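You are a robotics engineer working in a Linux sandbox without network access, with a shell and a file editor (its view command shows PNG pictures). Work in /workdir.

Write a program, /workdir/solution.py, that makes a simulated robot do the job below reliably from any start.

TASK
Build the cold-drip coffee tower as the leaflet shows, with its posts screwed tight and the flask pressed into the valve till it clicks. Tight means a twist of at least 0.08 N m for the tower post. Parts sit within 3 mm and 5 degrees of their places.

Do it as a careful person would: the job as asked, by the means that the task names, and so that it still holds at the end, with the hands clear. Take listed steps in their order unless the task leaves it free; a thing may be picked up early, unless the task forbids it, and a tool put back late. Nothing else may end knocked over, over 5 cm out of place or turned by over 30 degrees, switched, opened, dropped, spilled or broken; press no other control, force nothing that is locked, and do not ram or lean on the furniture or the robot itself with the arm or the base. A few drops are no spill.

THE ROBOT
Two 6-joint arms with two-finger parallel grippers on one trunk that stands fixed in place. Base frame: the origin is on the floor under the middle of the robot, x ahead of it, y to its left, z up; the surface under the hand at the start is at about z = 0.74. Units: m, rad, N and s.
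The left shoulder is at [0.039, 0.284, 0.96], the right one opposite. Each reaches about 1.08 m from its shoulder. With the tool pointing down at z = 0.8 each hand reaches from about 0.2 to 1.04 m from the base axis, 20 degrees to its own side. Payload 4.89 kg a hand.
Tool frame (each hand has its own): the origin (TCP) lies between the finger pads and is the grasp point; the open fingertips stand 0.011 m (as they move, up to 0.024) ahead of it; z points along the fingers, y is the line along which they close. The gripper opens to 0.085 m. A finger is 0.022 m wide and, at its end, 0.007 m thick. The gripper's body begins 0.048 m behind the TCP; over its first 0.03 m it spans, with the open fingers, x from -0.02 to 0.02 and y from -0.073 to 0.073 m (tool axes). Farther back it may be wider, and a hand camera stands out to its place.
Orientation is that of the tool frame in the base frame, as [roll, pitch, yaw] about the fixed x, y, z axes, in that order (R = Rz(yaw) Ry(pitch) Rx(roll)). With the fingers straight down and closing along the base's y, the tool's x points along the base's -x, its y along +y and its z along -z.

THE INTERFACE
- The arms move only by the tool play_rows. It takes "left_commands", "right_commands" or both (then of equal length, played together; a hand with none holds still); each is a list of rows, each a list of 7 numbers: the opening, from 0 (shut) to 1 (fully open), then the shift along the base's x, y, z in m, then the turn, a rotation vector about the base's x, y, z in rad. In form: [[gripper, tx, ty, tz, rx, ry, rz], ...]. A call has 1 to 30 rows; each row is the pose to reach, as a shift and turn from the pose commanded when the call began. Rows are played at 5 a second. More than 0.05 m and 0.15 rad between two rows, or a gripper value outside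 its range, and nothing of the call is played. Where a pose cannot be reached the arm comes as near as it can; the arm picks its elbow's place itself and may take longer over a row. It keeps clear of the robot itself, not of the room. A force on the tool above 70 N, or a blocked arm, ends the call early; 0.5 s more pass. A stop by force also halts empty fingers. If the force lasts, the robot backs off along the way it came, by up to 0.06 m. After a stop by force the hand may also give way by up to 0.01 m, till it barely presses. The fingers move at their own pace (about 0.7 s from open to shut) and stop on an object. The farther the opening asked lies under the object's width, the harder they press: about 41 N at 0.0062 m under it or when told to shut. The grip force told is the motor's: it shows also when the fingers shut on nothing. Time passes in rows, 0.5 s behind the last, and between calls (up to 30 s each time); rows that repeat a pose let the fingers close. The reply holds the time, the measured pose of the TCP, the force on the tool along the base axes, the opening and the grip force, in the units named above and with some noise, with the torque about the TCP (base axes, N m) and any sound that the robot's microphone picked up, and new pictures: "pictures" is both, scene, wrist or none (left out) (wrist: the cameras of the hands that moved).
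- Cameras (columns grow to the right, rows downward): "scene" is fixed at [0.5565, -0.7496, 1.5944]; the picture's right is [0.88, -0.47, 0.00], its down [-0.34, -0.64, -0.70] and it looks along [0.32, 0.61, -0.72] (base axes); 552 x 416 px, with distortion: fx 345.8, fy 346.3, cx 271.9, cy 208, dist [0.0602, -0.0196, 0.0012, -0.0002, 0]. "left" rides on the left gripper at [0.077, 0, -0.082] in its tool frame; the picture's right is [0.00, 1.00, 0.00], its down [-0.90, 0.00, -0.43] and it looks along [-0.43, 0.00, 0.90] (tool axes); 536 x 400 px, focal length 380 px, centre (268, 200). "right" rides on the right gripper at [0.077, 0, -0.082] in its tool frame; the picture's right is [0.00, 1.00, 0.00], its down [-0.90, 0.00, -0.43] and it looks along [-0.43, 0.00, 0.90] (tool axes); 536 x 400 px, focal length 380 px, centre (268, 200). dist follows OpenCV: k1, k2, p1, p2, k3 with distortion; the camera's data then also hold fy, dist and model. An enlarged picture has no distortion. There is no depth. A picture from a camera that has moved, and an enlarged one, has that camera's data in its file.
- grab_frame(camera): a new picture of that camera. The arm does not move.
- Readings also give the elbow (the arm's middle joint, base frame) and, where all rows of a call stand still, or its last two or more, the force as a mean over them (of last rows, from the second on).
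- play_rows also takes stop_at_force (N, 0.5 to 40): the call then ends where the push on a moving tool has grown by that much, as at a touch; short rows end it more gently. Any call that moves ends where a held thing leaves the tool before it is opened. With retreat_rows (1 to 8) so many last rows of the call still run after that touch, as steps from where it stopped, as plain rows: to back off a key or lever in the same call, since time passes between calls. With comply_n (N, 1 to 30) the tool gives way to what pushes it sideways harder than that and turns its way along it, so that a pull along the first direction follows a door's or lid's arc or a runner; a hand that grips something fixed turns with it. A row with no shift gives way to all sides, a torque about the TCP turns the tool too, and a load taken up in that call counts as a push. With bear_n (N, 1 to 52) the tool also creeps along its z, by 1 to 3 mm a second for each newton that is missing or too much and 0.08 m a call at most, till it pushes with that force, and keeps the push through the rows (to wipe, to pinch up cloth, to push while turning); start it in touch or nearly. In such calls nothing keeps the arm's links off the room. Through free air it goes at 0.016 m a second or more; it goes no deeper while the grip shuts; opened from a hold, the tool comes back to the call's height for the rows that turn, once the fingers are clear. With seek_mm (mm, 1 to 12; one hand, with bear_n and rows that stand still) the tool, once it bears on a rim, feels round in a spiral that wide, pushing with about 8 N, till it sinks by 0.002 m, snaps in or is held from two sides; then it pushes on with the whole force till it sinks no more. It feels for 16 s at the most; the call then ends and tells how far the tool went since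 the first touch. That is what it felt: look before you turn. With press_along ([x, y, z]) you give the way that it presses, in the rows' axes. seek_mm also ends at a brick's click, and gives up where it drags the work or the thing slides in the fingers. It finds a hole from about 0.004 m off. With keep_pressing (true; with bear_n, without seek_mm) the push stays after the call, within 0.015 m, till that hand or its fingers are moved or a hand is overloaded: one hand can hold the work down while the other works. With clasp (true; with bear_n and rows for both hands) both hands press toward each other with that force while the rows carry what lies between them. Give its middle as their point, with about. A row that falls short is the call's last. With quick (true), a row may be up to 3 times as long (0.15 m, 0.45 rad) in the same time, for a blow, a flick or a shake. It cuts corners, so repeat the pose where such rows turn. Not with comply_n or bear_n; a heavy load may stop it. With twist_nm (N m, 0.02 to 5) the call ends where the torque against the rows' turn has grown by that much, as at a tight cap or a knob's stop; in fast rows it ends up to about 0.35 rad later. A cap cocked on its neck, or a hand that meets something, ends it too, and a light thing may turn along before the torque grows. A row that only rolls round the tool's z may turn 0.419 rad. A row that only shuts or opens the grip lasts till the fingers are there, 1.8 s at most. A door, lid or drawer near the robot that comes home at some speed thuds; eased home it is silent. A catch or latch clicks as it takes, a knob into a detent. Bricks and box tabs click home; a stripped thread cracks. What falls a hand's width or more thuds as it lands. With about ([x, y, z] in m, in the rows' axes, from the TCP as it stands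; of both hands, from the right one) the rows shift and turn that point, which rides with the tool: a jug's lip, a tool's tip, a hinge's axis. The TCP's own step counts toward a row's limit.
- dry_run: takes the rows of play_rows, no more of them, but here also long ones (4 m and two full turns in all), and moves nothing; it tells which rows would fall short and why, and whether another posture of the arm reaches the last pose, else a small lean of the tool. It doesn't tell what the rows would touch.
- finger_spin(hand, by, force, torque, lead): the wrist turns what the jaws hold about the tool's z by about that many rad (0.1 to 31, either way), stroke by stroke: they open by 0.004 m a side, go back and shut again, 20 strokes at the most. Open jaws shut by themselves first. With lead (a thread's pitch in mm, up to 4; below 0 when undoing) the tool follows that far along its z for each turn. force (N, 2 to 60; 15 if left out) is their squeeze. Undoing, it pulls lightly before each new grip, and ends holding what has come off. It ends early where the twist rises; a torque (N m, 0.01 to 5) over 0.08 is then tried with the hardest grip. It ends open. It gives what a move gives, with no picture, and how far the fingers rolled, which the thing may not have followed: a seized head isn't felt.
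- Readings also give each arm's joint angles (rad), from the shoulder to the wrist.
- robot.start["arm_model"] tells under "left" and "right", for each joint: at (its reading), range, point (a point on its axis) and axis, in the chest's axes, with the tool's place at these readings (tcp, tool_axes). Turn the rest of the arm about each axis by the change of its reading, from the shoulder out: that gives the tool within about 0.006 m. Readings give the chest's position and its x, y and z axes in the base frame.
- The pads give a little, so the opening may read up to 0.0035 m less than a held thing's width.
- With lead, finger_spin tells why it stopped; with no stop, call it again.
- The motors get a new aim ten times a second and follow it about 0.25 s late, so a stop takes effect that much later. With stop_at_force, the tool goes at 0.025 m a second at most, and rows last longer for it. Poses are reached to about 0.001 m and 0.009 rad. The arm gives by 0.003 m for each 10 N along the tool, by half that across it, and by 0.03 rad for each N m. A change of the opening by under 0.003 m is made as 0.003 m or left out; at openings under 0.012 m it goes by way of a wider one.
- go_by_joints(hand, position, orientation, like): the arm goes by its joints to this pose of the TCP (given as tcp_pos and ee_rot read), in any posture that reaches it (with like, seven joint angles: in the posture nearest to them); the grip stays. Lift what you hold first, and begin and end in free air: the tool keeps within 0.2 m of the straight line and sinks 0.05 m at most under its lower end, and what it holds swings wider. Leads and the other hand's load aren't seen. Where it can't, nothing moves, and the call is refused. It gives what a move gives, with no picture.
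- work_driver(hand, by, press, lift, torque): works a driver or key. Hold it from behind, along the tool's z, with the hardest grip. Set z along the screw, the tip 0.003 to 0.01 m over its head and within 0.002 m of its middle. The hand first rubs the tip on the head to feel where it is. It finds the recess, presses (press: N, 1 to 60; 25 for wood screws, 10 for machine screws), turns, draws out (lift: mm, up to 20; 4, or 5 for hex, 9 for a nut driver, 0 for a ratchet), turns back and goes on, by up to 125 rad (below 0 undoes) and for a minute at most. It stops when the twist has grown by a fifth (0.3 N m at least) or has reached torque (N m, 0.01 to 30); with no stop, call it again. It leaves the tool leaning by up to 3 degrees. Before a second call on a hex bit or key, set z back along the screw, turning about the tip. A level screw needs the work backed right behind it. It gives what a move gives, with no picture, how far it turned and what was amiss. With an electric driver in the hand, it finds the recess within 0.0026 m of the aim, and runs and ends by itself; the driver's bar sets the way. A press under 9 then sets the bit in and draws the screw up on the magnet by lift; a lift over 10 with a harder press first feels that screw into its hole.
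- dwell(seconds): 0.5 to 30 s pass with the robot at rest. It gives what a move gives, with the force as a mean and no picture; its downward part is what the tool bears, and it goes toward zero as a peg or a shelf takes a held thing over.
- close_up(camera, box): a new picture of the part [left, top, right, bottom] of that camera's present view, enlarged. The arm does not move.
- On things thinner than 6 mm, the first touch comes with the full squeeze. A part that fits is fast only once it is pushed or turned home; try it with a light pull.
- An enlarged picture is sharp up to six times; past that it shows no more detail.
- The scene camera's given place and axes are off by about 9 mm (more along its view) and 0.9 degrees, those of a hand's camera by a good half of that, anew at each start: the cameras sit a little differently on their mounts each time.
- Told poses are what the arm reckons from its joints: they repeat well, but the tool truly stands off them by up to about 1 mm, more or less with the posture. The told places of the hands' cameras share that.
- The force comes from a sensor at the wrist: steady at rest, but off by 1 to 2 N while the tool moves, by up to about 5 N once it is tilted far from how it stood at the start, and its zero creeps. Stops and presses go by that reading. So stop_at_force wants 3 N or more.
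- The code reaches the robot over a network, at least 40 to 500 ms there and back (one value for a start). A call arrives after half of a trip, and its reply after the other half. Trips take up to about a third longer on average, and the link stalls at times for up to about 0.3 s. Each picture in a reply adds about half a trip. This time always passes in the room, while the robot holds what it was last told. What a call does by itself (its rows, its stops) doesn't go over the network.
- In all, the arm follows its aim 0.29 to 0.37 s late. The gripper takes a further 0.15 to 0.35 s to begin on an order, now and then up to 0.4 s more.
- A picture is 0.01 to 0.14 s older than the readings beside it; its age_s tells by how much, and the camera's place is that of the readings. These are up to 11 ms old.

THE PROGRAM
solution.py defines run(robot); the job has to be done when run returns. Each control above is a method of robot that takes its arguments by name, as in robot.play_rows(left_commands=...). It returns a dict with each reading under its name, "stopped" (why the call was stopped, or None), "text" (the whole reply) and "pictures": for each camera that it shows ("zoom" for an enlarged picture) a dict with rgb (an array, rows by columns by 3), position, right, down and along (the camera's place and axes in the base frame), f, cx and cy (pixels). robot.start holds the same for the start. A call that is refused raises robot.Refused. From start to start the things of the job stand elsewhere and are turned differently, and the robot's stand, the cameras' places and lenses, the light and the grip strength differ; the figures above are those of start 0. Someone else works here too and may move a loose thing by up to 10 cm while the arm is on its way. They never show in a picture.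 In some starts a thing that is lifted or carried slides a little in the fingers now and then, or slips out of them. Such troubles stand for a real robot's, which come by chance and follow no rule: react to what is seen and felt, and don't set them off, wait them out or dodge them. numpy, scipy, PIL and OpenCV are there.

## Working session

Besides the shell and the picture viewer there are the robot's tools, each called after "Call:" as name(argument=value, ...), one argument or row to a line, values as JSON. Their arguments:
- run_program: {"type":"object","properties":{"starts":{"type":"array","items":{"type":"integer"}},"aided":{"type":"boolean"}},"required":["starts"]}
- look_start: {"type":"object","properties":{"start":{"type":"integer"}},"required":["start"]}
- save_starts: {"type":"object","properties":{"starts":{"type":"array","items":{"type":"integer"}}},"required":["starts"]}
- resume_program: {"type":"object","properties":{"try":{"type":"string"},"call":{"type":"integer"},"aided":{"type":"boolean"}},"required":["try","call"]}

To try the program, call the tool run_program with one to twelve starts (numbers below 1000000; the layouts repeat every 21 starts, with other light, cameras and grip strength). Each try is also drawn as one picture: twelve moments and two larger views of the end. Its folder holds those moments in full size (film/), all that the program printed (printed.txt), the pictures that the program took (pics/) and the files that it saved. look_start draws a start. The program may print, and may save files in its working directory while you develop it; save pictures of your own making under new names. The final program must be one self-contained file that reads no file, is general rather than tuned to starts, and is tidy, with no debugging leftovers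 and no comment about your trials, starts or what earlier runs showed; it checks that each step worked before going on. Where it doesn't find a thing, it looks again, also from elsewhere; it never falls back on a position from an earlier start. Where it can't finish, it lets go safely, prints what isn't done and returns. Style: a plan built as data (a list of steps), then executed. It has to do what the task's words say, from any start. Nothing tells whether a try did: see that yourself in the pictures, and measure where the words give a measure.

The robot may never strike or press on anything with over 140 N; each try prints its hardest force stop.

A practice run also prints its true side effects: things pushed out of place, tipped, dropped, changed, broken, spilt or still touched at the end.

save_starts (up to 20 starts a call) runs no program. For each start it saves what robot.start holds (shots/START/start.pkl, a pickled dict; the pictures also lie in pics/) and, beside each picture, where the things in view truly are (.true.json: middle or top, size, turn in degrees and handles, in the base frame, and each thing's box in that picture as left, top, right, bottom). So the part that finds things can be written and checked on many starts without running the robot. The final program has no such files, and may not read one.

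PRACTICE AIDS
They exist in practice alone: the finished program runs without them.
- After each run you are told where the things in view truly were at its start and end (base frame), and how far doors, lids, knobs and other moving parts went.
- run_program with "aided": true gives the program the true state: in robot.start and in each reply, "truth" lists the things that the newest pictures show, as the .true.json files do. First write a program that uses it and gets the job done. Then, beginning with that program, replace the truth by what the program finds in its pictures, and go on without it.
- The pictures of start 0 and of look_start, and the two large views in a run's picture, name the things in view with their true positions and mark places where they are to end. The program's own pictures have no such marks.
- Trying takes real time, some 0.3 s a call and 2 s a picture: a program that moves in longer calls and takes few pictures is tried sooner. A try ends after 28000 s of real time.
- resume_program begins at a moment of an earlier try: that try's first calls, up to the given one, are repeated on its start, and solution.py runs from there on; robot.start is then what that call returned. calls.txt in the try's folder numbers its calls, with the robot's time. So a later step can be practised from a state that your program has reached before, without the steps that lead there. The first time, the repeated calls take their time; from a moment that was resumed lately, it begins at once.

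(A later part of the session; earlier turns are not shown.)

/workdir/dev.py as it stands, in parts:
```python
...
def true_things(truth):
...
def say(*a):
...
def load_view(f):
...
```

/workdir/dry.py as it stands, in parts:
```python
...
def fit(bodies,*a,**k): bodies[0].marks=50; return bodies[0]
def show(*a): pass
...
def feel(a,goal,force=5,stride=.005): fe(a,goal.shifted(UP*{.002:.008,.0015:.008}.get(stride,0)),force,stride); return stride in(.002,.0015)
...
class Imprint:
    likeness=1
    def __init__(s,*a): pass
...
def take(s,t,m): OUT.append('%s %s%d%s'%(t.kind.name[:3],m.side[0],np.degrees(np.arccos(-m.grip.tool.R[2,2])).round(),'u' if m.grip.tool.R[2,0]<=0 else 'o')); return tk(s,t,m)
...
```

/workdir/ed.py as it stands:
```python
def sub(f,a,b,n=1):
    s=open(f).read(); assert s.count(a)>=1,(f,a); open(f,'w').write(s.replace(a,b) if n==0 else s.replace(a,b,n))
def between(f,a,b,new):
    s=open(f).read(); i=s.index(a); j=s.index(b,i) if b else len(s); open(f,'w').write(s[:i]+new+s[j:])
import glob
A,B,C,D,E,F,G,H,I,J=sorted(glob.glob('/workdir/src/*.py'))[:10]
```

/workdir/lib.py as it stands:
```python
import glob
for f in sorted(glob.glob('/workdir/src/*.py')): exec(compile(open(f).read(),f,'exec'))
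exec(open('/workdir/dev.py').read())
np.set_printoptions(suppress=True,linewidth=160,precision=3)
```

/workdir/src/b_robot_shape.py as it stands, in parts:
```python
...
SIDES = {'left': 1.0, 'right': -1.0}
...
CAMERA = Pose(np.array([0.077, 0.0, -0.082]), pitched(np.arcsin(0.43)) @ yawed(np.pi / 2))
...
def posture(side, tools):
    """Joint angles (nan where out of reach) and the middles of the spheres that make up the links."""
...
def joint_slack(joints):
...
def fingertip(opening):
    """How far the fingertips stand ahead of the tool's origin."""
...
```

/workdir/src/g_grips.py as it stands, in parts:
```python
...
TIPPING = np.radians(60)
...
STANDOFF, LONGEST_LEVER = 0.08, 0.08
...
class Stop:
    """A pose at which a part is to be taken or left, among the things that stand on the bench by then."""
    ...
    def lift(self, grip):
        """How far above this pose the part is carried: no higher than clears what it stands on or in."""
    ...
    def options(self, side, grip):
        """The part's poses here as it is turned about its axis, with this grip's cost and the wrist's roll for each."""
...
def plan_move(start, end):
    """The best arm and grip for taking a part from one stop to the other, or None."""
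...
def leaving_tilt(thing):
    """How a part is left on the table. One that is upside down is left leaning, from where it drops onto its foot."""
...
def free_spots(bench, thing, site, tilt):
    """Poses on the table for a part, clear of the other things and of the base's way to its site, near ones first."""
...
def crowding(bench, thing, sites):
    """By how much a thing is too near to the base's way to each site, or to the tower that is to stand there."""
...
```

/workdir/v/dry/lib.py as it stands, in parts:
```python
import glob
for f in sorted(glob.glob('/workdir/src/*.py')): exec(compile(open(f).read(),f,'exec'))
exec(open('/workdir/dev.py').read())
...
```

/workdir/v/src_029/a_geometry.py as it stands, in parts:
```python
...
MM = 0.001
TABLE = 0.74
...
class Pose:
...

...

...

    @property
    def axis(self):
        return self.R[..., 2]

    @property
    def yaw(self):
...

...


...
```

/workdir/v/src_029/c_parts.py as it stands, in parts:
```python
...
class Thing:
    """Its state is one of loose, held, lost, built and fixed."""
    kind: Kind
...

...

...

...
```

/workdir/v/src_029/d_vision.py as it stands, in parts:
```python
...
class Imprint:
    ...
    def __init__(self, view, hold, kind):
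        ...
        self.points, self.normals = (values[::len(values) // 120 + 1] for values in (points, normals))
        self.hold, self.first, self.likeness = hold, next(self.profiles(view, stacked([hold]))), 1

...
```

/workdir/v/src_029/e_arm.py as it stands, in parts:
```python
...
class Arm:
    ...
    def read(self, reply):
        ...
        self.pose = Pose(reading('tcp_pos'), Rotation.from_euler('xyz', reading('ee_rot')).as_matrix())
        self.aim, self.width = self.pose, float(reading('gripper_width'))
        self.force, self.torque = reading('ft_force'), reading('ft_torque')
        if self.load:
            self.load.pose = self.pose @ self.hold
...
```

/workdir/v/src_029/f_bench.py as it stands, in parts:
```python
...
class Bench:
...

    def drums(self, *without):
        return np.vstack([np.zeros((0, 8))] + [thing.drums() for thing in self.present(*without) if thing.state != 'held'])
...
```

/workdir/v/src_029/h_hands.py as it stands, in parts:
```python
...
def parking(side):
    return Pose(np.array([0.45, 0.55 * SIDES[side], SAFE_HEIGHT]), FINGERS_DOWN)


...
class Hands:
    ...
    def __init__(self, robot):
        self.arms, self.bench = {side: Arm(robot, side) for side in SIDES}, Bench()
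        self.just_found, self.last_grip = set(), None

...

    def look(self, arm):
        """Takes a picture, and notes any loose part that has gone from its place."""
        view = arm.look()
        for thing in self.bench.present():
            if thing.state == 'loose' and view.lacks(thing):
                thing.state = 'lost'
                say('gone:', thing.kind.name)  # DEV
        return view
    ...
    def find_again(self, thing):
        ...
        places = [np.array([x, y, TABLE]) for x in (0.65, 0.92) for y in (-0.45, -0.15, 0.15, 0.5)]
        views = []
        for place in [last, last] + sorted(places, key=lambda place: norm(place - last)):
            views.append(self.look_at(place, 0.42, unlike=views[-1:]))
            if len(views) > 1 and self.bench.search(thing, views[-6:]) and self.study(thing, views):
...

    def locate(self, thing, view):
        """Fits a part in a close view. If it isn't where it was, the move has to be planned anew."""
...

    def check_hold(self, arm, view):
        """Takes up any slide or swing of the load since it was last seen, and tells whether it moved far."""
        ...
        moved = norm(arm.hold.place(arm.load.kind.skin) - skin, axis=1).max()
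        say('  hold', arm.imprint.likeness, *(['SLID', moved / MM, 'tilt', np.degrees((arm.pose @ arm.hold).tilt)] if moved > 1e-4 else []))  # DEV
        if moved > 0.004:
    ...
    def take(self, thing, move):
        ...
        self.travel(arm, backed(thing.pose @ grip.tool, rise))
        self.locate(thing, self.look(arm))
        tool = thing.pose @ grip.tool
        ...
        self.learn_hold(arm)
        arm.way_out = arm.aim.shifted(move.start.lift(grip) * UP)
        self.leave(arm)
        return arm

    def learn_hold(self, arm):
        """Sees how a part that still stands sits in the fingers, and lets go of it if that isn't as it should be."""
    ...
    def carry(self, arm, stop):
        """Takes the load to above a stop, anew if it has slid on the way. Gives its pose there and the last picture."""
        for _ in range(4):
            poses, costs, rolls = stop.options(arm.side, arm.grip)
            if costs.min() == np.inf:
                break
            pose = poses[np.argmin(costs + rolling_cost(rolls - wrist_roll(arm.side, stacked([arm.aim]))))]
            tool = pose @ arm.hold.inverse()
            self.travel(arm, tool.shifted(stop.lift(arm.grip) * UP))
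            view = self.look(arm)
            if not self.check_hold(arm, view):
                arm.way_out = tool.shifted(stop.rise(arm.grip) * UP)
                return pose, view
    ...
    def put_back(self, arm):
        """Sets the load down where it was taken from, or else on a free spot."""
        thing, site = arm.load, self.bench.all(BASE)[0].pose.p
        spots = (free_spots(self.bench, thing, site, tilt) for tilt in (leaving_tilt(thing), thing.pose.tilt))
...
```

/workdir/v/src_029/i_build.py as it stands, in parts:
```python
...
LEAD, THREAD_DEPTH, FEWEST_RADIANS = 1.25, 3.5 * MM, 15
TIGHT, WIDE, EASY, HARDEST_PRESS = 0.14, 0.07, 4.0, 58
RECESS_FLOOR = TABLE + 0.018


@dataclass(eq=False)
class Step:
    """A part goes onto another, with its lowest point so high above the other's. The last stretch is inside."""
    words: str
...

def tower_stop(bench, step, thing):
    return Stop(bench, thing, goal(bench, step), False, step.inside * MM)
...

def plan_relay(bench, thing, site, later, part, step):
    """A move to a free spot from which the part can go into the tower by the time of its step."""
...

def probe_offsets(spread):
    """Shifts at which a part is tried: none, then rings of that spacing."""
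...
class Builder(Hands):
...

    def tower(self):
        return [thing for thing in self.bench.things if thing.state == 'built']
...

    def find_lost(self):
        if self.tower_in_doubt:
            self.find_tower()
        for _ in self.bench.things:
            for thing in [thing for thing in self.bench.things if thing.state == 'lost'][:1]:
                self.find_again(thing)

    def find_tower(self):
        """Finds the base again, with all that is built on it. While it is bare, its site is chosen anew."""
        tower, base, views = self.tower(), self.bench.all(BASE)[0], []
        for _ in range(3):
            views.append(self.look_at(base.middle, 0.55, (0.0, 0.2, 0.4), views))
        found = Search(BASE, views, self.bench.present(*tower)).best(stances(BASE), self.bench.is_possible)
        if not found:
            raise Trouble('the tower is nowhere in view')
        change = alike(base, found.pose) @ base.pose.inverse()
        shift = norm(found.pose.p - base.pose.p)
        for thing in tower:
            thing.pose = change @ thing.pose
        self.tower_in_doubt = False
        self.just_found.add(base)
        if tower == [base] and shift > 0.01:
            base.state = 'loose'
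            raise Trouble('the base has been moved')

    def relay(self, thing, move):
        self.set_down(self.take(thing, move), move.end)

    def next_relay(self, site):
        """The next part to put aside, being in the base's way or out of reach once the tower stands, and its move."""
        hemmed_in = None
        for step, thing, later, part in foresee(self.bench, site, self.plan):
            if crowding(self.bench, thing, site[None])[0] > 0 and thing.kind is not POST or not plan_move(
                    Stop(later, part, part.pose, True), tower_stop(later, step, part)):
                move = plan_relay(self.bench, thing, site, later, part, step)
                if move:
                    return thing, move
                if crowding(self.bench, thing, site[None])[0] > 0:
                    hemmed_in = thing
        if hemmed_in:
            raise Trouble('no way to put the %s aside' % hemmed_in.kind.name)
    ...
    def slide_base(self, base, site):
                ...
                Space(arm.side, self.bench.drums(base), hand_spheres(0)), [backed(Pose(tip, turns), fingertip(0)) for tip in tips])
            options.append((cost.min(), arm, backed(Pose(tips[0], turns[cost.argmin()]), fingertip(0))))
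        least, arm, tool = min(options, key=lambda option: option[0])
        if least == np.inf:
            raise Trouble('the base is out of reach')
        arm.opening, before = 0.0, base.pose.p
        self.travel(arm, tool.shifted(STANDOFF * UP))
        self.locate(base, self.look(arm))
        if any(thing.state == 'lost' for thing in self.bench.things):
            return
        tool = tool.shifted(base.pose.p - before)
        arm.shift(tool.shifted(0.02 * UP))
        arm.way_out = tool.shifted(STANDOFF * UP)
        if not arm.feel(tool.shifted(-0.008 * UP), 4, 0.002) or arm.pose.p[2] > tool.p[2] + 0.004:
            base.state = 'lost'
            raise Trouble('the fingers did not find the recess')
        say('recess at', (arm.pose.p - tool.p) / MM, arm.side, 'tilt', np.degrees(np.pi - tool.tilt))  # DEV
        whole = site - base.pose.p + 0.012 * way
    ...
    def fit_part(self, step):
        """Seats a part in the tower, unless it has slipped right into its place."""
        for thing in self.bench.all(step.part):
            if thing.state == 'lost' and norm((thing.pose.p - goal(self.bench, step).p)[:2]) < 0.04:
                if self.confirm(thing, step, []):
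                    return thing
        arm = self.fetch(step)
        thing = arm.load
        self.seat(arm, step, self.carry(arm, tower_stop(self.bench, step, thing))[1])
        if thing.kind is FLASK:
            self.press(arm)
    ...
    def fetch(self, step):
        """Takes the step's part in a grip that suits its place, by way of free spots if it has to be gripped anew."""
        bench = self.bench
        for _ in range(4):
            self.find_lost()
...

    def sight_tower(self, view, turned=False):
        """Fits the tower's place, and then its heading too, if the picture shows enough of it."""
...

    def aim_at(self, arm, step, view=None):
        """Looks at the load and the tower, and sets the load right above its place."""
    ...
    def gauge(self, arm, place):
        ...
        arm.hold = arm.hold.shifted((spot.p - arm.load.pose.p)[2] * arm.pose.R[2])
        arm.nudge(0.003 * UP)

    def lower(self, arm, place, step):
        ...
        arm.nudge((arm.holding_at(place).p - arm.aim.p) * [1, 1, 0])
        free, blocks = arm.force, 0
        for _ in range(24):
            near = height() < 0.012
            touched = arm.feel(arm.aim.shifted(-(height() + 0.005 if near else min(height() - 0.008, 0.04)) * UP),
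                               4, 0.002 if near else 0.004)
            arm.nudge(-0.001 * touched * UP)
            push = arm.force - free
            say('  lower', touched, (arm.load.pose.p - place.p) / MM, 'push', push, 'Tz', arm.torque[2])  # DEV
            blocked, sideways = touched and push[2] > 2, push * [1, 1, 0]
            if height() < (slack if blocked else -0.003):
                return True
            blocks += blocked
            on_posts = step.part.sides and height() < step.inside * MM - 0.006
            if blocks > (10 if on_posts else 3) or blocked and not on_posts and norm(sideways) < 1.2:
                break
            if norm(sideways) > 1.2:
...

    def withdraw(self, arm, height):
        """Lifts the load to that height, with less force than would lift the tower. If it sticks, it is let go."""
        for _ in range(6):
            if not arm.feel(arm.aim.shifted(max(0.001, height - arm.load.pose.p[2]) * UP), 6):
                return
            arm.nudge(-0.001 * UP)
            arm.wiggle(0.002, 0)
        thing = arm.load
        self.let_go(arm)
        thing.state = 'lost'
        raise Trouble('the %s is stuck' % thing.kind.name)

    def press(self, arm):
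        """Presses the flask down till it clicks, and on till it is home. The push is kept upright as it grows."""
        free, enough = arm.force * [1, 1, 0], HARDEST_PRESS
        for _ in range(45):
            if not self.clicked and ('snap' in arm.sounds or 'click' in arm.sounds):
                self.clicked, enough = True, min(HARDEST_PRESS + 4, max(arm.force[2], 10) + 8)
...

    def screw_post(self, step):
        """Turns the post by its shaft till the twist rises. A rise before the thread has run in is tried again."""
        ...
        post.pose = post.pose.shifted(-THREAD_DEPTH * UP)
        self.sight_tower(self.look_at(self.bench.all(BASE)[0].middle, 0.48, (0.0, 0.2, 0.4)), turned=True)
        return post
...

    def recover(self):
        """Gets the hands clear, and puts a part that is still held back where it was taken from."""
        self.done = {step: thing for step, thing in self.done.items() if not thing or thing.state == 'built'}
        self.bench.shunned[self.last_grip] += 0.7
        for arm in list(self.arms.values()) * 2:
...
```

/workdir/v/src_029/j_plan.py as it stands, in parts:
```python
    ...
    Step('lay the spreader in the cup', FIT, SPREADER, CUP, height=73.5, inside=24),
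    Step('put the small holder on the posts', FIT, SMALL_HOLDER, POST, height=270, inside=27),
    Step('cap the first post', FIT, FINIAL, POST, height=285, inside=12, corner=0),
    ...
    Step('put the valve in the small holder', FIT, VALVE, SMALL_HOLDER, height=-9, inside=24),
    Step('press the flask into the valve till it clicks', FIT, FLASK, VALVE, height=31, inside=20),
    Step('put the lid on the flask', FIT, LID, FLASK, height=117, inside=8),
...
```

```bash
cd /workdir; export OMP_NUM_THREADS=1; (python3 plan_test.py 0 1 2 3 4 5 6 7 8 9 > v/p1.txt 2>&1 &) ; python3 plan_test.py 10 11 12 13 14 15 16 17 18 19 > v/p2.txt 2>&1; sleep 20; cat v/p1.txt v/p2.txt
```

```text
0 19 [0.758 0.097] -> [0.675 0.035] carafe r0u:0.7; 
     pos l12o:1.0 pos l12o:1.0 pos l12o:1.0 car r0u:0.8 fun r0u:0.9 lar l25u:1.4 cup r0u:0.6 spr r0u:0.9 sma l0u:1.0 fin r25o:1.2 fin r12o:1.1 fin l12o:1.1 val r12o:0.9 fla r25o:1.1 lid r25o:1.2 24s
1 19 [0.798 0.078] -> [0.7  0.01] spreader l0u:0.4; 
     pos l35o:1.2 pos l25o:1.1 pos l12o:1.0 car r0u:1.4 fun r0u:0.9 lar l25u:1.4 cup r0u:0.6 spr l0u:0.9 sma l0u:1.0 fin r0u:1.1 fin r12o:1.1 fin r25o:1.2 val l55u:2.0 fla r25o:1.1 lid r25o:1.2 26s
2 19 [ 0.786 -0.04 ] -> [ 0.705 -0.02 ] finial r0u:1.1; 
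     pos l25o:1.1 pos l25o:1.1 pos l25o:1.1 car r0u:0.8 fun r0u:0.9 lar l25u:1.4 cup r0u:0.6 spr r0u:0.9 sma l0u:1.0 fin r0u:1.1 fin r25o:1.2 fin l12o:1.2 val r12o:0.9 fla r65u:3.7 lid r25o:1.2 29s
3 19 [0.93  0.122] -> [ 0.7  -0.05] carafe r0u:0.7; valve r12o:0.7; 
     pos l25o:1.1 pos l12o:1.0 pos l12o:1.0 car r0u:0.7 fun r0u:0.9 lar l25u:1.4 cup r0u:0.6 spr l12o:1.0 sma l0u:1.0 fin r12o:1.1 fin l0u:1.1 fin l12o:1.1 val l12o:1.0 fla r45o:1.3 lid r25o:1.2 34s
4 17 [0.795 0.005] -> [ 0.7   -0.005] funnel l0u:1.1; 
     pos l25o:1.1 pos l25o:1.1 pos l25o:1.1 car r0u:0.8 fun l0u:0.9 lar l25u:1.4 cup r0u:0.6 spr r0u:0.9 sma l0u:1.0 fin r25o:1.2 fin r12o:1.1 fin r12o:1.1 val r12o:0.9 fla r25u:1.4 lid r25o:1.2 26s
5 19 [0.786 0.068] -> [0.675 0.035] finial r0u:1.1; finial l0u:1.1; 
     pos l25o:1.1 pos l12o:1.0 pos l0u:1.0 car r0u:0.8 fun r0u:0.9 lar l25u:1.4 cup r0u:0.6 spr r0u:0.9 sma l0u:0.9 fin r12o:1.1 fin r25o:1.2 fin l0u:1.0 val r12o:0.9 fla r25o:1.1 lid r25o:1.2 32s
6 17 [0.76 0.1 ] -> [0.69 0.  ] finial r0u:1.1; 
     pos l35o:1.2 pos l25o:1.1 pos l12o:1.0 car l0u:0.7 fun r0u:0.9 lar l25u:1.4 cup r0u:0.6 spr r12o:1.0 sma l0u:1.0 fin r25o:1.2 fin l12o:1.1 fin l12o:1.1 val r12o:1.0 fla r25o:1.1 lid r25o:1.2 21s
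7 18 [0.847 0.012] -> [0.675 0.03 ] large holder l0u:1.3; 
     pos l25o:1.1 pos l12o:1.0 pos l12o:1.0 car r0u:0.8 fun r0u:0.9 lar l25u:1.3 cup r0u:0.6 spr r0u:0.9 sma l0u:0.9 fin r0u:1.1 fin r12o:1.1 fin r25o:1.2 val r12o:1.0 fla r25o:1.1 lid r25o:1.2 24s
8 19 [0.9   0.033] -> [0.67 0.04] spreader r0u:0.4; finial l0u:1.1; 
     pos l12o:1.0 pos l12o:1.0 pos l12o:1.0 car r0u:0.8 fun r0u:0.9 lar l25u:1.4 cup r0u:0.6 spr r0u:0.9 sma l0u:1.0 fin r25o:1.2 fin r12o:1.1 fin l0u:1.1 val r12o:1.0 fla l25o:1.1 lid r25o:1.2 34s
10 18 [ 0.878 -0.028] -> [ 0.705 -0.01 ] finial r0u:1.1; 
     pos l25o:1.1 pos l12o:1.0 pos l25o:1.1 car r0u:0.8 fun r0u:0.9 lar l25u:1.4 cup r0u:0.6 spr r0u:0.9 sma l0u:1.0 fin r25o:1.2 fin r0u:1.0 fin r12o:1.2 val l12o:0.9 fla r25o:1.1 lid r25o:1.2 31s
11 19 [0.868 0.009] -> [0.66  0.055] finial r0u:1.1; 
     pos l25o:1.1 pos l25o:1.1 pos l25o:1.1 car r0u:0.7 fun r0u:0.9 lar l25u:1.4 cup r0u:0.6 spr r0u:0.9 sma l0u:0.9 fin r0u:1.1 fin r12o:1.1 fin r25o:1.2 val r12o:0.9 fla r25o:1.1 lid r25o:1.2 30s
12 17 [ 0.77  -0.109] -> [ 0.705 -0.01 ] carafe l0u:0.7; 
     pos l12o:1.0 pos l12o:1.0 pos l25o:1.1 car l0u:0.7 fun r0u:0.9 lar l25u:1.4 cup r12u:0.9 spr r12o:1.0 sma l0u:1.0 fin r12o:1.2 fin r0u:1.0 fin r12o:1.2 val r12o:0.9 fla r25o:1.2 lid r25o:1.2 26s
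13 18 [ 0.844 -0.135] -> [ 0.69  -0.055] carafe l0u:0.7; 
     pos l25o:1.1 pos l25o:1.1 pos l12o:1.0 car l0u:0.8 fun r0u:0.9 lar r25u:1.5 cup r0u:0.6 spr r0u:0.9 sma l0u:0.9 fin r12o:1.1 fin r0u:1.1 fin r12o:1.1 val r0u:0.9 fla r25o:1.0 lid r25o:1.2 26s
14 19 [0.944 0.017] -> [ 0.7  -0.02] carafe l0u:0.7; funnel r0u:1.1; finial l0u:1.1; 
     pos l12o:1.1 pos l12o:1.0 pos l12o:1.0 car l0u:0.8 fun r0u:0.9 lar l25u:1.4 cup r0u:0.6 spr r12o:1.0 sma l0u:1.0 fin l25o:1.2 fin r12o:1.1 fin l12o:1.1 val r0u:0.9 fla r25o:1.1 lid r25o:1.2 37s
15 18 [ 0.723 -0.133] -> [ 0.67 -0.08] carafe r12o:0.8; 
     pos l25o:1.2 pos l25o:1.1 pos l12o:1.0 car r0u:1.4 fun r0u:0.9 lar l25u:1.4 cup r0u:0.6 spr r35o:1.2 sma l0u:1.0 fin r0u:1.0 fin r12o:1.2 fin l0u:1.1 val r0u:0.9 fla r25o:1.0 lid r12o:1.1 21s
16 17 [ 0.812 -0.027] -> [ 0.665 -0.085] finial r0u:1.1; 
     pos l45o:1.3 pos l35o:1.2 pos l25o:1.1 car r0u:0.8 fun r0u:0.9 lar l25u:1.4 cup r0u:0.6 spr l0u:0.9 sma l0u:1.0 fin r0u:1.0 fin r25o:1.2 fin r25o:1.2 val r0u:0.9 fla r55o:2.1 lid r12o:1.1 24s
17 19 [0.751 0.098] -> [0.675 0.035] 
     pos l12o:1.0 pos l12o:1.0 pos l0u:0.8 car r0u:0.8 fun l0u:0.9 lar l25u:1.4 cup r0u:0.6 spr r0u:0.9 sma l0u:1.0 fin r25o:1.2 fin l12o:1.1 fin l12o:1.2 val r12o:0.9 fla r25o:1.1 lid l25o:1.2 20s
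18 18 [ 0.723 -0.005] -> [ 0.705 -0.01 ] 
     pos l45o:1.3 pos l35o:1.2 pos l25o:1.1 car r0u:0.7 fun r0u:0.9 lar l25u:1.4 cup r0u:0.6 spr r0u:0.9 sma l0u:0.9 fin r0u:1.1 fin r25o:1.2 fin r12o:1.2 val r12o:1.0 fla r25o:1.1 lid r25o:1.2 20s
19 17 [0.782 0.026] -> [0.68  0.025] valve l0u:0.6; 
     pos l35o:1.2 pos l25o:1.1 pos l12o:1.1 car l0u:0.7 fun r0u:0.9 lar l25u:1.3 cup r0u:0.6 spr l35o:1.2 sma l0u:1.0 fin r25o:1.2 fin r12o:1.1 fin r0u:1.0 val l0u:0.9 fla r55o:1.8 lid r25o:1.2 34s
```

```bash
cd /workdir; export OMP_NUM_THREADS=1; grep -h "take flask" runs/02[349]_*/log.txt | cut -d' ' -f2- | sort | uniq -c; grep -h "gone:" runs/02[349]_*/log.txt | cut -d' ' -f2- | sort | uniq -c; cat > v/lk.py <<'EOF'
import sys; exec(open('lib.py').read())
res={}
for d in sys.argv[1:]:
    for f in sorted(glob.glob('runs/%s/view*.pkl'%d)):
        v=load_view(f); T=true_things(v.truth or [])
        for t in v.things:
            if t.state!='loose' or not any(u.kind is t.kind and norm(u.middle-t.middle)<0.008 for u in T): continue
            if not v.shows(t.middle[None])[0]: continue
            bare=np.concatenate([v.sample(v.shade('table'),p)*(1-v.sample(v.shade(c),p)) for c,pr in t.kind.probes.items() for p in [t.pose.place(pr)]]).mean()
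            dist=norm(t.middle-v.camera.p); res.setdefault((t.kind.name,min(int(dist/0.2),3)),[]).append(bare)
for k in sorted(res): print(k,len(res[k]),'%.2f %.2f'%(np.median(res[k]),max(res[k])))
for side in SIDES:
    for pitch in (0.5,0.6,0.7):
        P=Pose(np.array([0.45,0.55*SIDES[side],1.14]),yawed(-1.0*SIDES[side])@pitched(pitch)@FINGERS_DOWN); J,L=posture(side,stacked([P])); c=P@CAMERA
        print(side,pitch,J.round(2),joint_slack(J),c.p,c.axis,L[0].min(0),L[0].max(0))
EOF
python3 v/lk.py 029_start22 029_start38 029_start15 029_start16 029_start18 029_start19 029_start13 029_start23 029_start10
```

```text
      1 take flask left tilt 25.00 over
      1 take flask left tilt 65.00 under
     14 take flask right tilt 25.00 over
      1 take flask right tilt 25.00 under
      2 take flask right tilt 55.00 over
      2 take flask right tilt 65.00 under
      1 gone: cup
      1 gone: funnel
     10 gone: large holder
      2 gone: spreader
('base', 0) 2 0.00 0.00
('base', 1) 100 0.00 0.04
('base', 2) 30 0.00 0.00
('carafe', 0) 2 0.27 0.54
('carafe', 1) 33 0.20 0.40
('carafe', 2) 76 0.12 0.55
('carafe', 3) 2 0.02 0.04
('cup', 0) 1 0.00 0.00
('cup', 1) 32 0.02 0.17
('cup', 2) 24 0.01 0.03
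('cup', 3) 11 0.01 0.05
('finial', 0) 36 0.00 0.00
('finial', 1) 132 0.00 0.26
('finial', 2) 370 0.00 0.00
('finial', 3) 63 0.00 0.04
('flask', 0) 4 0.03 0.04
('flask', 1) 39 0.06 0.31
('flask', 2) 83 0.02 0.20
('flask', 3) 14 0.02 0.06
('funnel', 0) 10 0.00 0.00
('funnel', 1) 28 0.00 0.13
('funnel', 2) 70 0.00 0.86
('funnel', 3) 9 0.11 0.37
('large holder', 0) 9 0.07 0.08
('large holder', 1) 15 0.05 0.09
('large holder', 2) 120 0.06 0.25
('large holder', 3) 5 0.00 0.03
('lid', 0) 15 0.00 0.00
('lid', 1) 45 0.00 0.04
('lid', 2) 91 0.00 0.00
('lid', 3) 44 0.00 0.16
('post', 1) 109 0.00 0.28
('post', 2) 16 0.03 0.05
('small holder', 0) 4 0.00 0.00
('small holder', 1) 20 0.00 0.00
('small holder', 2) 14 0.00 0.00
('small holder', 3) 20 0.00 0.00
('spreader', 0) 11 0.00 0.04
('spreader', 1) 33 0.00 0.07
('spreader', 2) 89 0.00 0.27
('spreader', 3) 10 0.03 0.08
('valve', 0) 11 0.00 0.00
('valve', 1) 40 0.00 0.00
('valve', 2) 147 0.00 0.12
('valve', 3) 18 0.00 0.00
left 0.5 [[-0.95 -0.27  1.84  1.36  1.11 -2.  ]] [0.609] [0.392 0.64  1.175] [ 0.438 -0.682 -0.586] [0.09  0.45  1.352] [0.387 0.658 1.377]
left 0.6 [[-1.   -0.26  1.84  1.3   1.03 -2.08]] [0.532] [0.391 0.642 1.164] [ 0.467 -0.728 -0.502] [0.09  0.455 1.34 ] [0.376 0.677 1.374]
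left 0.7 [[-1.05 -0.25  1.85  1.23  0.96 -2.16]] [0.461] [0.39  0.644 1.153] [ 0.492 -0.766 -0.414] [0.091 0.46  1.325] [0.366 0.695 1.37 ]
right 0.5 [[-0.95 -0.27  1.84  1.36  1.11 -2.  ]] [0.609] [ 0.392 -0.64   1.175] [ 0.438  0.682 -0.586] [ 0.09  -0.658  1.352] [ 0.387 -0.45   1.377]
right 0.6 [[-1.   -0.26  1.84  1.3   1.03 -2.08]] [0.532] [ 0.391 -0.642  1.164] [ 0.467  0.728 -0.502] [ 0.09  -0.677  1.34 ] [ 0.376 -0.455  1.374]
right 0.7 [[-1.05 -0.25  1.85  1.23  0.96 -2.16]] [0.461] [ 0.39  -0.644  1.153] [ 0.492  0.766 -0.414] [ 0.091 -0.695  1.325] [ 0.366 -0.46   1.37 ]
```

```bash
cd /workdir; export OMP_NUM_THREADS=1; cat > v/e2.py <<'EOF'
exec(open('ed.py').read())
# ---- parts
sub(C,'''"""Its state is one of loose, held, lost, built and fixed."""''','''"""Its state is one of loose, held, lost, built, askew and fixed."""''')
# ---- vision
sub(D,"self.hold, self.first, self.likeness = hold","self.hold, self.first, self.agreement = hold")
sub(D,"self.likeness","self.agreement",0)
sub(H,"imprint.likeness","imprint.agreement",0); sub(I,"imprint.likeness","imprint.agreement",0); sub('dry.py',"    likeness=1","    agreement=1")
sub(E,"""        self.aim, self.width = self.pose, float(reading('gripper_width'))
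        self.force, self.torque = reading('ft_force'), reading('ft_torque')
""","""        self.aim, self.width, self.force = self.pose, float(reading('gripper_width')), reading('ft_force')
""")
# ---- hands
sub(H,"""    return Pose(np.array([0.45, 0.55 * SIDES[side], SAFE_HEIGHT]), FINGERS_DOWN)
""","""    \"\"\"Out of the other arm's way, with the camera on the table.\"\"\"
    return Pose(np.array([0.45, 0.55 * SIDES[side], SAFE_HEIGHT]), yawed(-SIDES[side]) @ pitched(0.67) @ FINGERS_DOWN)
""")
sub(H,"self.just_found, self.last_grip = set(), None","self.sought, self.just_found, self.last_grip = set(), set(), None")
sub(H,"""    def look(self, arm):
        \"\"\"Takes a picture, and notes any loose part that has gone from its place.\"\"\"
        view = arm.look()
        for thing in self.bench.present():
""","""    def withdraw(self, arm, height):
        \"\"\"Lifts the load to that height, with less force than would lift the tower. If it sticks, it is let go.\"\"\"
        for _ in range(6):
            if not arm.feel(arm.aim.shifted(max(0.001, height - arm.load.pose.p[2]) * UP), 6):
                return
            arm.nudge(-0.001 * UP)
            arm.wiggle(0.002, 0)
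        thing = arm.load
        self.let_go(arm)
        thing.state = 'lost'
        raise Trouble('the %s is stuck' % thing.kind.name)

    def look(self, arm):
        \"\"\"Takes a picture, and notes any loose part that has gone from its place.\"\"\"
        view = arm.look()
        for thing in self.bench.present(*self.sought):
""")
between(I,"    def withdraw(self","    def press(self","")
sub(H,"""        views = []
        for place in [last, last]""","""        views = []
        self.sought.add(thing)
        for place in [last, last]""")
between(H,"    def locate(self","    def check_hold",'''    def locate(self, thing, arm):
        """Fits a part in a close view. If it or any other part isn't where it was, the move has to be planned anew."""
        for other in set(self.arms.values()) - {arm}:
            self.look(other)
        view, near, far = self.look(arm), replace(thing), replace(thing)
        merits = [fit([loose_body(ghost)], [view], self.bench.present(thing), reaches).merit
                  for ghost, reaches in ((near, (4, 2)), (far, (16, 8, 4, 2)))]
        ghost, seen = far if merits[1] > merits[0] + 0.05 else near, max(merits) >= 0.45
        say('locate', thing.kind.name, (ghost.pose.p - thing.pose.p) / MM, 'tilt', np.degrees(thing.pose.tilt), *merits, 'merit', max(merits))  # DEV
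        show(view, [ghost], self.bench.present(thing))  # DEV
        if not seen and thing not in self.just_found:
            thing.state = 'lost'
        if self.bench.lost():
            raise Trouble('the %s is not where it was' % self.bench.lost()[0].kind.name)
        if seen:
            shift, thing.pose = norm(ghost.middle - thing.middle), ghost.pose
            if shift > 0.008:
                raise Trouble('the %s has shifted' % thing.kind.name)

''')
sub(H,"self.locate(thing, self.look(arm))","self.locate(thing, arm)")
sub(H,"""        arm.way_out = arm.aim.shifted(move.start.lift(grip) * UP)
        self.leave(arm)
""","""        arm.way_out = arm.aim.shifted(move.start.lift(grip) * UP)
        if move.start.ceiling > TABLE:
            self.withdraw(arm, thing.pose.p[2] + rise)
        self.leave(arm)
""")
sub(F,"""    def drums(self, *without):""","""    def lost(self):
        return [thing for thing in self.things if thing.state == 'lost']

    def drums(self, *without):""")
# ---- building
sub(I,"TIGHT, WIDE, EASY, HARDEST_PRESS = 0.14, 0.07, 4.0, 58","TIGHT, WIDE, EASY, HARDEST_PRESS = 0.14, 0.07, 2.5, 58")
sub(I,"RECESS_FLOOR = TABLE + 0.018\n","""RECESS_FLOOR = TABLE + 0.018
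# Ways of fitting the tower: each stage has the spread of the shift and of the turn, and its reaches in pixels.
BARELY_MOVED = [(0.0004, 0.004, (4, 2))]
MOVED = [(0.01, FIRM, (12, 6)), (0.01, 0.1, (3, 2))]
TURNED = [(0.01, FIRM, (12, 6)), (0.01, 0.1, (8, 4, 2))]
""")
between(I,"def plan_relay(","def probe_offsets",'''def direct_move(bench, step, thing):
    return plan_move(Stop(bench, thing, thing.pose, True), tower_stop(bench, step, thing))


def plan_relay(bench, thing, site, later, part, step, direct=None):
    """A move to a free spot from which the part goes into the tower by its step, if that beats the direct move."""
    start, end = Stop(bench, thing, thing.pose, True), tower_stop(later, step, part)
    best, least, tilt = None, direct.cost if direct else np.inf, leaving_tilt(thing)
    if least < EASY or not plan_move(start, start):
        return None
    for count, pose in enumerate(free_spots(bench, thing, site, tilt)):
        rest = Pose(np.r_[pose.place(thing.kind.middle)[:2], TABLE]) if tilt == TIPPING else pose
        onward = plan_move(Stop(later, part, rest, True), end)
        move = onward and plan_move(start, Stop(bench, thing, pose, False))
        if move and move.cost + onward.cost < least:
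            best, least = move, move.cost + onward.cost
        if (best or count > 7) and least < 4 + 0.3 * count:
            break
    return best


''')
between(I,"    def find_lost(self","    def relay(self",'''    def find_lost(self):
        if self.tower_in_doubt:
            self.find_tower()
        for _ in self.bench.things:
            for thing in self.bench.lost()[:1]:
                self.find_again(thing)

    def move_tower(self, base_pose):
        change = base_pose @ self.base.pose.inverse()
        for thing in self.tower():
            thing.pose = change @ thing.pose

    def fit_tower(self, views, stages):
        """How well all that is built fits the views as one body, and the base's pose in that fit."""
        ghosts = {thing: replace(thing) for thing in self.tower()}
        for shift, yaw, reaches in stages:
            body = Body(list(ghosts.values()), [shift, shift, FIRM, FIRM, FIRM, yaw], Pose(ghosts[self.base].pose.p))
            fit([body], views, self.bench.present(*ghosts), reaches)
        say('  tower', (ghosts[self.base].pose.p - self.base.pose.p)[:2] / MM, np.degrees(wrapped(ghosts[self.base].pose.yaw - self.base.pose.yaw)), 'support', body.support, body.marks)  # DEV
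        stages is MOVED or show(views[-1], list(ghosts.values()), self.bench.present(*ghosts))  # DEV
        return body, ghosts[self.base].pose

    def sight_tower(self, view, stages=BARELY_MOVED):
        """Follows the tower, if the picture shows enough of it. A larger move counts only if it fits much better."""
        fits = [self.fit_tower([view], way) for way in (stages, MOVED)]
        body, pose = fits[int(fits[1][0].support > fits[0][0].support + 0.15)]
        if body.marks >= 35 and body.found:
            self.move_tower(pose)
        elif body.marks >= 35 and self.base not in self.just_found:
            self.tower_in_doubt = True
            raise Trouble('the tower is not where it was')

    def find_tower(self):
        """Finds the base again, and its heading by the posts. While it is bare, its site is chosen anew."""
        tower, base, before, views = self.tower(), self.base, self.base.pose, []
        for _ in range(3):
            views.append(self.look_at(base.middle, 0.55, (0.0, 0.2, 0.4), views))
        others = self.bench.present(*tower)
        found = Search(BASE, views, others).best(stances(BASE), self.bench.is_possible)
        if not found:
            raise Trouble('the tower is nowhere in view')
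        self.move_tower(alike(base, found.pose))
        posts = [base.pose.inverse() @ thing.pose for thing in tower if thing.kind is POST]
        if posts:
            search, poses = Search(POST, views, others), Pose(base.pose.p, before.R).spun(np.linspace(-1.04, 1.04, 150))
            self.move_tower(poses[gaussian_filter1d(sum(search.evidence(poses @ post)[0] for post in posts), 2).argmax()])
            self.move_tower(self.fit_tower(views, TURNED[1:])[1])
        self.tower_in_doubt = False
        self.just_found.add(base)
        if tower == [base] and norm(base.pose.p - before.p) > 0.01:
            base.state = 'loose'
            raise Trouble('the base has been moved')

''')
between(I,"    def sight_tower(self, view, turned","    def aim_at","")
sub(I,", turned=True)",", TURNED)")
sub(I,"""    def tower(self):""","""    @property
    def base(self):
        return self.bench.all(BASE)[0]

    def tower(self):""")
between(I,"        for step, thing, later, part in foresee(self.bench, site, self.plan):","        if hemmed_in:",'''        for step, thing, later, part in foresee(self.bench, site, self.plan):
            in_the_way = crowding(self.bench, thing, site[None])[0] > 0
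            direct = None if in_the_way and thing.kind is not POST else direct_move(later, step, part)
            move = plan_relay(self.bench, thing, site, later, part, step, direct)
            if move:
                return thing, move
            if in_the_way and not direct:
                hemmed_in = thing
''')
between(I,"            options.append((cost.min(), arm, backed(Pose(tips[0]","        say('recess at'",'''            options.append((cost.min(), arm, backed(Pose(tips[0], turns[cost.argmin()]), fingertip(0))))
        least, arm, tool = min(options, key=lambda option: option[0])
        if least == np.inf:
            raise Trouble('the base is out of reach')
        arm.opening, before = 0.0, base.pose.p
        self.travel(arm, tool.shifted(STANDOFF * UP))
        self.locate(base, arm)
        tool = tool.shifted(base.pose.p - before + np.abs(tool.R[2, :2]) @ FINGER_CORNER * UP)
        arm.shift(tool.shifted(0.02 * UP))
        arm.way_out = tool.shifted(STANDOFF * UP)
        if not arm.feel(tool.shifted(-0.01 * UP), 4, 0.002) or arm.pose.p[2] > tool.p[2] + 0.0035:
            base.state = 'lost'
            raise Trouble('the fingers did not find the recess')
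''')
sub(I,"RECESS_FLOOR = TABLE + 0.018","RECESS_FLOOR, FINGER_CORNER = TABLE + 0.018, np.array([0.011, 0.007])")
between(I,"        \"\"\"Seats a part in the tower, unless","        arm = self.fetch(step)",'''        """Seats a part in the tower, unless it has slipped right into its place."""
        for thing in self.bench.all(step.part):
            if thing.state == 'askew':
                self.uncover(step)
                self.find_again(thing)
            elif thing.state == 'lost' and norm((thing.pose.p - goal(self.bench, step).p)[:2]) < 0.04:
                if self.confirm(thing, step, []):
                    return thing
''')
between(I,"        bench = self.bench\n        for _ in range(4):","        thing.state = 'lost'\n        raise Trouble('no grip takes",'''        for _ in range(4):
            self.find_lost()
            thing = next_part(self.bench, step)
            direct = direct_move(self.bench, step, thing)
            if self.put_aside(thing, step, direct):
                continue
            if direct:
                return self.take(thing, direct)
            break
''')
sub(I,"    def aim_at(self",'''    def put_aside(self, thing, step, direct=None):
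        """Moves a part to a free spot, if there is one that beats the direct move, and tells whether it did."""
        move = plan_relay(self.bench, thing, self.base.pose.p, self.bench, thing, step, direct)
        if move:
            self.relay(thing, move)
        return bool(move)

    def uncover(self, step):
        """Takes the parts of the later steps off the tower again."""
        for later in self.plan[:self.plan.index(step):-1]:
            self.find_lost()
            for thing in self.bench.all(later.part) if later.onto else ():
                if self.bench.ceiling(thing.middle) > TABLE and not self.put_aside(thing, later):
                    raise Trouble('no way to take the %s off' % thing.kind.name)
            self.forget_undone()

    def aim_at(self''')
between(I,"        free, blocks = arm.force, 0\n        for _ in range(24):","            blocks += blocked",'''        free, blocks = arm.force, 0
        for _ in range(24):
            before = height()
            depth, stride = (before + 0.005, 0.002) if before < 0.012 else (min(before - 0.008, 0.04), 0.004)
            touched = arm.feel(arm.aim.shifted(-depth * UP), 4, stride)
            arm.nudge(-0.001 * touched * UP)
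            push = arm.force - free
            say('  lower', touched, (arm.load.pose.p - place.p) / MM, 'push', push)  # DEV
            blocked = touched and (push[2] > (1 if height() < slack else 2) or before - height() < 0.0005)
            if height() < (slack if blocked else -0.003):
                return True
            if blocked and height() > step.inside * MM + 0.005:
                raise Trouble('the hand met the tower')
            sideways = push * [1, 1, 0]
''')
sub(I,"""        arm.nudge(0.003 * UP)
        return False""","""        arm.nudge(0.005 * UP)
        return False""")
sub(I,"    def screw_post(self",'''    def inspect(self, step):
        """Looks from two sides whether a part that others cover still sits in its place, neither raised nor leaning."""
        thing, views = self.bench.all(step.part)[0], []
        for _ in range(2):
            views.append(self.look_at(thing.middle, 0.3, (1.1, 1.25), views))
        upright, free = (fit([Body([replace(thing)], spread, Pose(thing.middle))], views, self.bench.present(thing), reaches)
                         for spread, reaches in ((STANDING, (5, 3, 2)), (ANY_WAY, (12, 8, 4, 2))))
        moved = norm(free.things[0].pose.place(thing.kind.skin) - thing.pose.place(thing.kind.skin), axis=1).max()
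        say('inspect', upright.merit, upright.marks, free.merit, free.marks, 'moved', moved / MM)  # DEV
        show(views[-1], upright.things, self.bench.present(thing))  # DEV
        if upright.marks >= 25 and (upright.merit < 0.25 or moved > 0.006 and free.merit > upright.merit + 0.15):
            thing.state = 'askew'
            raise Trouble('the %s has left its place' % thing.kind.name)

    def screw_post(self''')
sub(I,"""    def recover(self):
        \"\"\"Gets the hands clear, and puts a part that is still held back where it was taken from.\"\"\"
        self.done = {step: thing for step, thing in self.done.items() if not thing or thing.state == 'built'}
""","""    def forget_undone(self):
        for step, thing in list(self.done.items()):
            if thing and thing.state != 'built':
                del self.done[step]

    def recover(self):
        \"\"\"Gets the hands clear, and puts a part that is still held back where it was taken from.\"\"\"
        self.forget_undone()
""")
s=open(I).read(); i=s.index('    def tower(self)'); s=s[:i]+s[i:].replace('self.bench.all(BASE)[0]','self.base'); open(I,'w').write(s)
sub(J,"""    Step('put the small holder""","""    Step('check the funnel under the cup', Builder.inspect, FUNNEL),
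    Step('put the small holder""")
sub(J,"""    Step('press the flask""","""    Step('check the funnel once more', Builder.inspect, FUNNEL),
    Step('press the flask""")
EOF
python3 v/e2.py; grep -n "recess at" runs/02[349]*/log.txt | cut -c1-120; tail -20 runs/029_start35/log.txt | cut -c1-140; grep -n "stopped in row" runs/029_start35/trace.txt | tail -8 | cut -c1-120
```

```text
runs/023_start0/log.txt:21:87/29 recess at [0.2 0.3 -0.4] left tilt 0.00
runs/023_start1/log.txt:22:86/27 recess at [0.5 -0.2 -1.3] left tilt 0.00
runs/023_start2/log.txt:14:70/24 recess at [0.1 0.2 -1.0] right tilt 0.00
runs/023_start3/log.txt:22:86/27 recess at [-0.3 -0.0 1.7] left tilt 11.46
runs/023_start4/log.txt:14:68/24 recess at [-0.1 0.0 -0.7] left tilt 0.00
runs/023_start5/log.txt:22:85/27 recess at [-0.3 0.1 0.0] left tilt 0.00
runs/023_start5/log.txt:25:94/29 recess at [0.0 -0.3 0.2] left tilt 0.00
runs/023_start7/log.txt:15:70/24 recess at [0.0 -0.0 -0.9] left tilt 0.00
runs/024_start10/log.txt:14:70/24 recess at [0.4 -0.3 0.6] right tilt 5.73
runs/024_start11/log.txt:14:71/24 recess at [-0.3 -0.3 1.0] left tilt 5.73
runs/024_start12/log.txt:14:70/24 recess at [-0.7 0.5 -0.6] right tilt 0.00
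runs/024_start13/log.txt:14:70/24 recess at [-0.6 0.2 -0.5] right tilt 0.00
runs/024_start4/log.txt:14:69/24 recess at [-0.4 0.1 -0.6] left tilt 0.00
runs/024_start6/log.txt:14:73/25 recess at [0.3 0.3 -0.7] left tilt 0.00
runs/024_start8/log.txt:23:85/27 recess at [0.1 0.3 1.9] left tilt 11.46
runs/024_start9/log.txt:14:71/24 recess at [0.3 -0.5 0.0] left tilt 0.00
runs/029_start10/log.txt:14:70/24 recess at [0.1 -0.3 0.9] right tilt 5.73
runs/029_start10/log.txt:22:100/36 recess at [0.5 -0.2 -0.3] right tilt 0.00
runs/029_start13/log.txt:14:71/25 recess at [0.1 0.0 -0.5] right tilt 0.00
runs/029_start15/log.txt:6:56/21 recess at [0.2 -0.3 -0.1] right tilt 0.00
runs/029_start16/log.txt:22:84/27 recess at [-0.5 0.3 -0.4] right tilt 0.00
runs/029_start18/log.txt:6:56/21 recess at [0.1 0.4 -0.3] right tilt 0.00
runs/029_start19/log.txt:14:68/24 recess at [-0.0 0.0 -0.4] left tilt 0.00
runs/029_start22/log.txt:22:85/27 recess at [0.5 0.3 -0.4] left tilt 0.00
runs/029_start23/log.txt:14:70/24 recess at [0.3 -0.1 -0.2] right tilt 0.00
runs/029_start38/log.txt:6:54/21 recess at [-0.1 0.3 -1.2] left tilt 0.00
150/48 locate base [-0.2 -0.0 0.0] tilt 0.00 0.90 0.90 merit 0.90
152/48 TROUBLE the fingers did not find the recess 
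153/48 == step 1 set the base in its place t 470.80 cpu 106 MB 282
153/48 site [0.700 -0.020 0.740] from [0.944 0.017 0.740]
164/53 found again base [0.944 0.017 0.752] tilt 0.00 moved 0.97
164/53     true-est [-0.3 0.1 -0.0] true tilt 0
166/54 locate base [-0.3 0.1 0.0] tilt 0.00 0.91 0.91 merit 0.91
168/54 TROUBLE the fingers did not find the recess 
169/54 == step 1 set the base in its place t 523.10 cpu 119 MB 282
169/54 site [0.700 -0.020 0.740] from [0.944 0.017 0.740]
180/59 found again base [0.944 0.017 0.752] tilt 0.00 moved 0.40
180/59     true-est [-0.4 0.2 -0.0] true tilt 0
182/60 locate base [-0.5 0.3 -0.0] tilt 0.00 0.89 0.87 merit 0.89
184/60 TROUBLE the fingers did not find the recess 
185/60 == step 1 set the base in its place t 575.20 cpu 132 MB 282
185/60 site [0.700 -0.020 0.740] from [0.944 0.017 0.740]
197/65 found again base [0.944 0.017 0.752] tilt 0.00 moved 0.46
197/65     true-est [-0.3 0.1 -0.0] true tilt 0
200/66 locate base [-0.2 0.2 0.0] tilt 0.00 0.90 0.90 merit 0.90
202/66 TROUBLE the fingers did not find the recess 
188:95 t286 r play_r 10 [  0.   0. -14.] p [ 759.9 -273.9  765.8] F [-0.8 -0.4  0.9] T [0.11, -0.09, 0.04] w53.6 {'stopp
217:110 t329 l play_r 10 [  0.   0. -14.] p [654.4 145.  768.2] F [0.1 0.9 0.1] T [-0.14, -0.02, 0.03] w17.6 {'stopped':
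228:116 t352 l play_r 15 [  0.   0. -28.] p [921.8  18.7 784.3] F [-0.6  0.4  0.7] T [-0.04, -0.08, 0.03] w0.0 {'stopped
263:134 t410 l play_r 15 [  0.   0. -28.] p [921.8  19.2 784.3] F [-0.6  1.4  0.4] T [-0.21, -0.09, -0.02] w0.0 {'stoppe
298:152 t468 l play_r 15 [  0.   0. -28.] p [921.2  19.  784.4] F [-0.4  0.3  0.5] T [-0.05, -0.07, 0.03] w0.0 {'stopped
329:168 t521 l play_r 15 [  0.   0. -28.] p [922.   18.3 784.4] F [-4.9  1.3  6.7] T [0.02, 0.08, 0.05] w0.0 {'stopped':
360:184 t573 l play_r 15 [  0.   0. -28.] p [922.2  19.2 784.6] F [-0.1  0.   0.1] T [0.0, -0.01, 0.05] w0.0 {'stopped':
395:202 t630 l play_r 15 [  0.   0. -28.] p [921.7  19.1 784.3] F [-0.8  0.  -0.1] T [-0.03, -0.13, 0.05] w0.0 {'stopped
```

```bash
cd /workdir; export OMP_NUM_THREADS=1; cat > v/e3.py <<'EOF'
exec(open('ed.py').read())
sub(I,"def tower_stop(",'''def near_goal(bench, step, thing):
    return bool(bearers(bench, step)) and norm((thing.pose.p - goal(bench, step).p)[:2]) < 0.04


def tower_stop(''')
sub(I,"""            elif thing.state == 'lost' and norm((thing.pose.p - goal(self.bench, step).p)[:2]) < 0.04:
                if self.confirm(thing, step, []):
                    return thing
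""","""            elif thing.state == 'lost' and near_goal(self.bench, step, thing) and self.confirm(thing, step, []):
                return thing
""")
sub(I,"if self.bench.ceiling(thing.middle) > TABLE and not","if near_goal(self.bench, later, thing) and not")
EOF
python3 v/e3.py; (python3 dry.py 0 1 2 3 4 5 6 7 8 9 > v/d1.txt 2>&1 &); grep -n -E "TROUBLE|== step" runs/029_start10/log.txt | cut -c1-110 | sed -n 1,60p
```

```text
1:0/0 == step 0 find the parts t 0.00 cpu 1 MB 101
3:50/20 == step 1 set the base in its place t 143.40 cpu 37 MB 287
24:104/37 == step 2 stand the first post in its hole t 327.20 cpu 90 MB 287
36:127/41 == step 3 screw the first post tight t 386.90 cpu 92 MB 287
40:133/42 == step 4 stand the second post in its hole t 472.60 cpu 93 MB 287
53:157/46 == step 5 screw the second post tight t 522.00 cpu 95 MB 287
56:165/47 == step 6 stand the third post in its hole t 632.10 cpu 96 MB 287
68:187/51 == step 7 screw the third post tight t 681.10 cpu 98 MB 287
71:193/52 == step 8 put the carafe in the recess t 766.40 cpu 99 MB 287
87:219/57 == step 9 put the funnel on the carafe t 831.70 cpu 105 MB 287
105:244/62 == step 10 slide the large holder down the posts t 887.80 cpu 108 MB 287
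122:273/66 == step 11 put the cup in the large holder t 954.70 cpu 110 MB 287
238:587/72 TROUBLE the tower is not where it was 
242:596/73 == step 11 put the cup in the large holder t 1430.90 cpu 119 MB 287
360:931/82 TROUBLE the cup does not go into its place 
364:941/83 == step 11 put the cup in the large holder t 1948.60 cpu 130 MB 287
414:1055/92 == step 12 lay the spreader in the cup t 2148.20 cpu 137 MB 287
450:1123/98 == step 13 put the small holder on the posts t 2266.60 cpu 141 MB 287
470:1158/102 == step 14 cap the first post t 2335.90 cpu 143 MB 287
486:1180/106 == step 15 cap the second post t 2386.40 cpu 146 MB 287
502:1201/110 == step 16 cap the third post t 2429.50 cpu 148 MB 287
518:1223/114 == step 17 put the valve in the small holder t 2478.30 cpu 151 MB 287
536:1248/118 == step 18 press the flask into the valve till it clicks t 2527.80 cpu 153 MB 287
568:1286/122 == step 19 put the lid on the flask t 2598.80 cpu 156 MB 287
583:1307/126 == step 20 move the hands clear t 2646.80 cpu 158 MB 287
```

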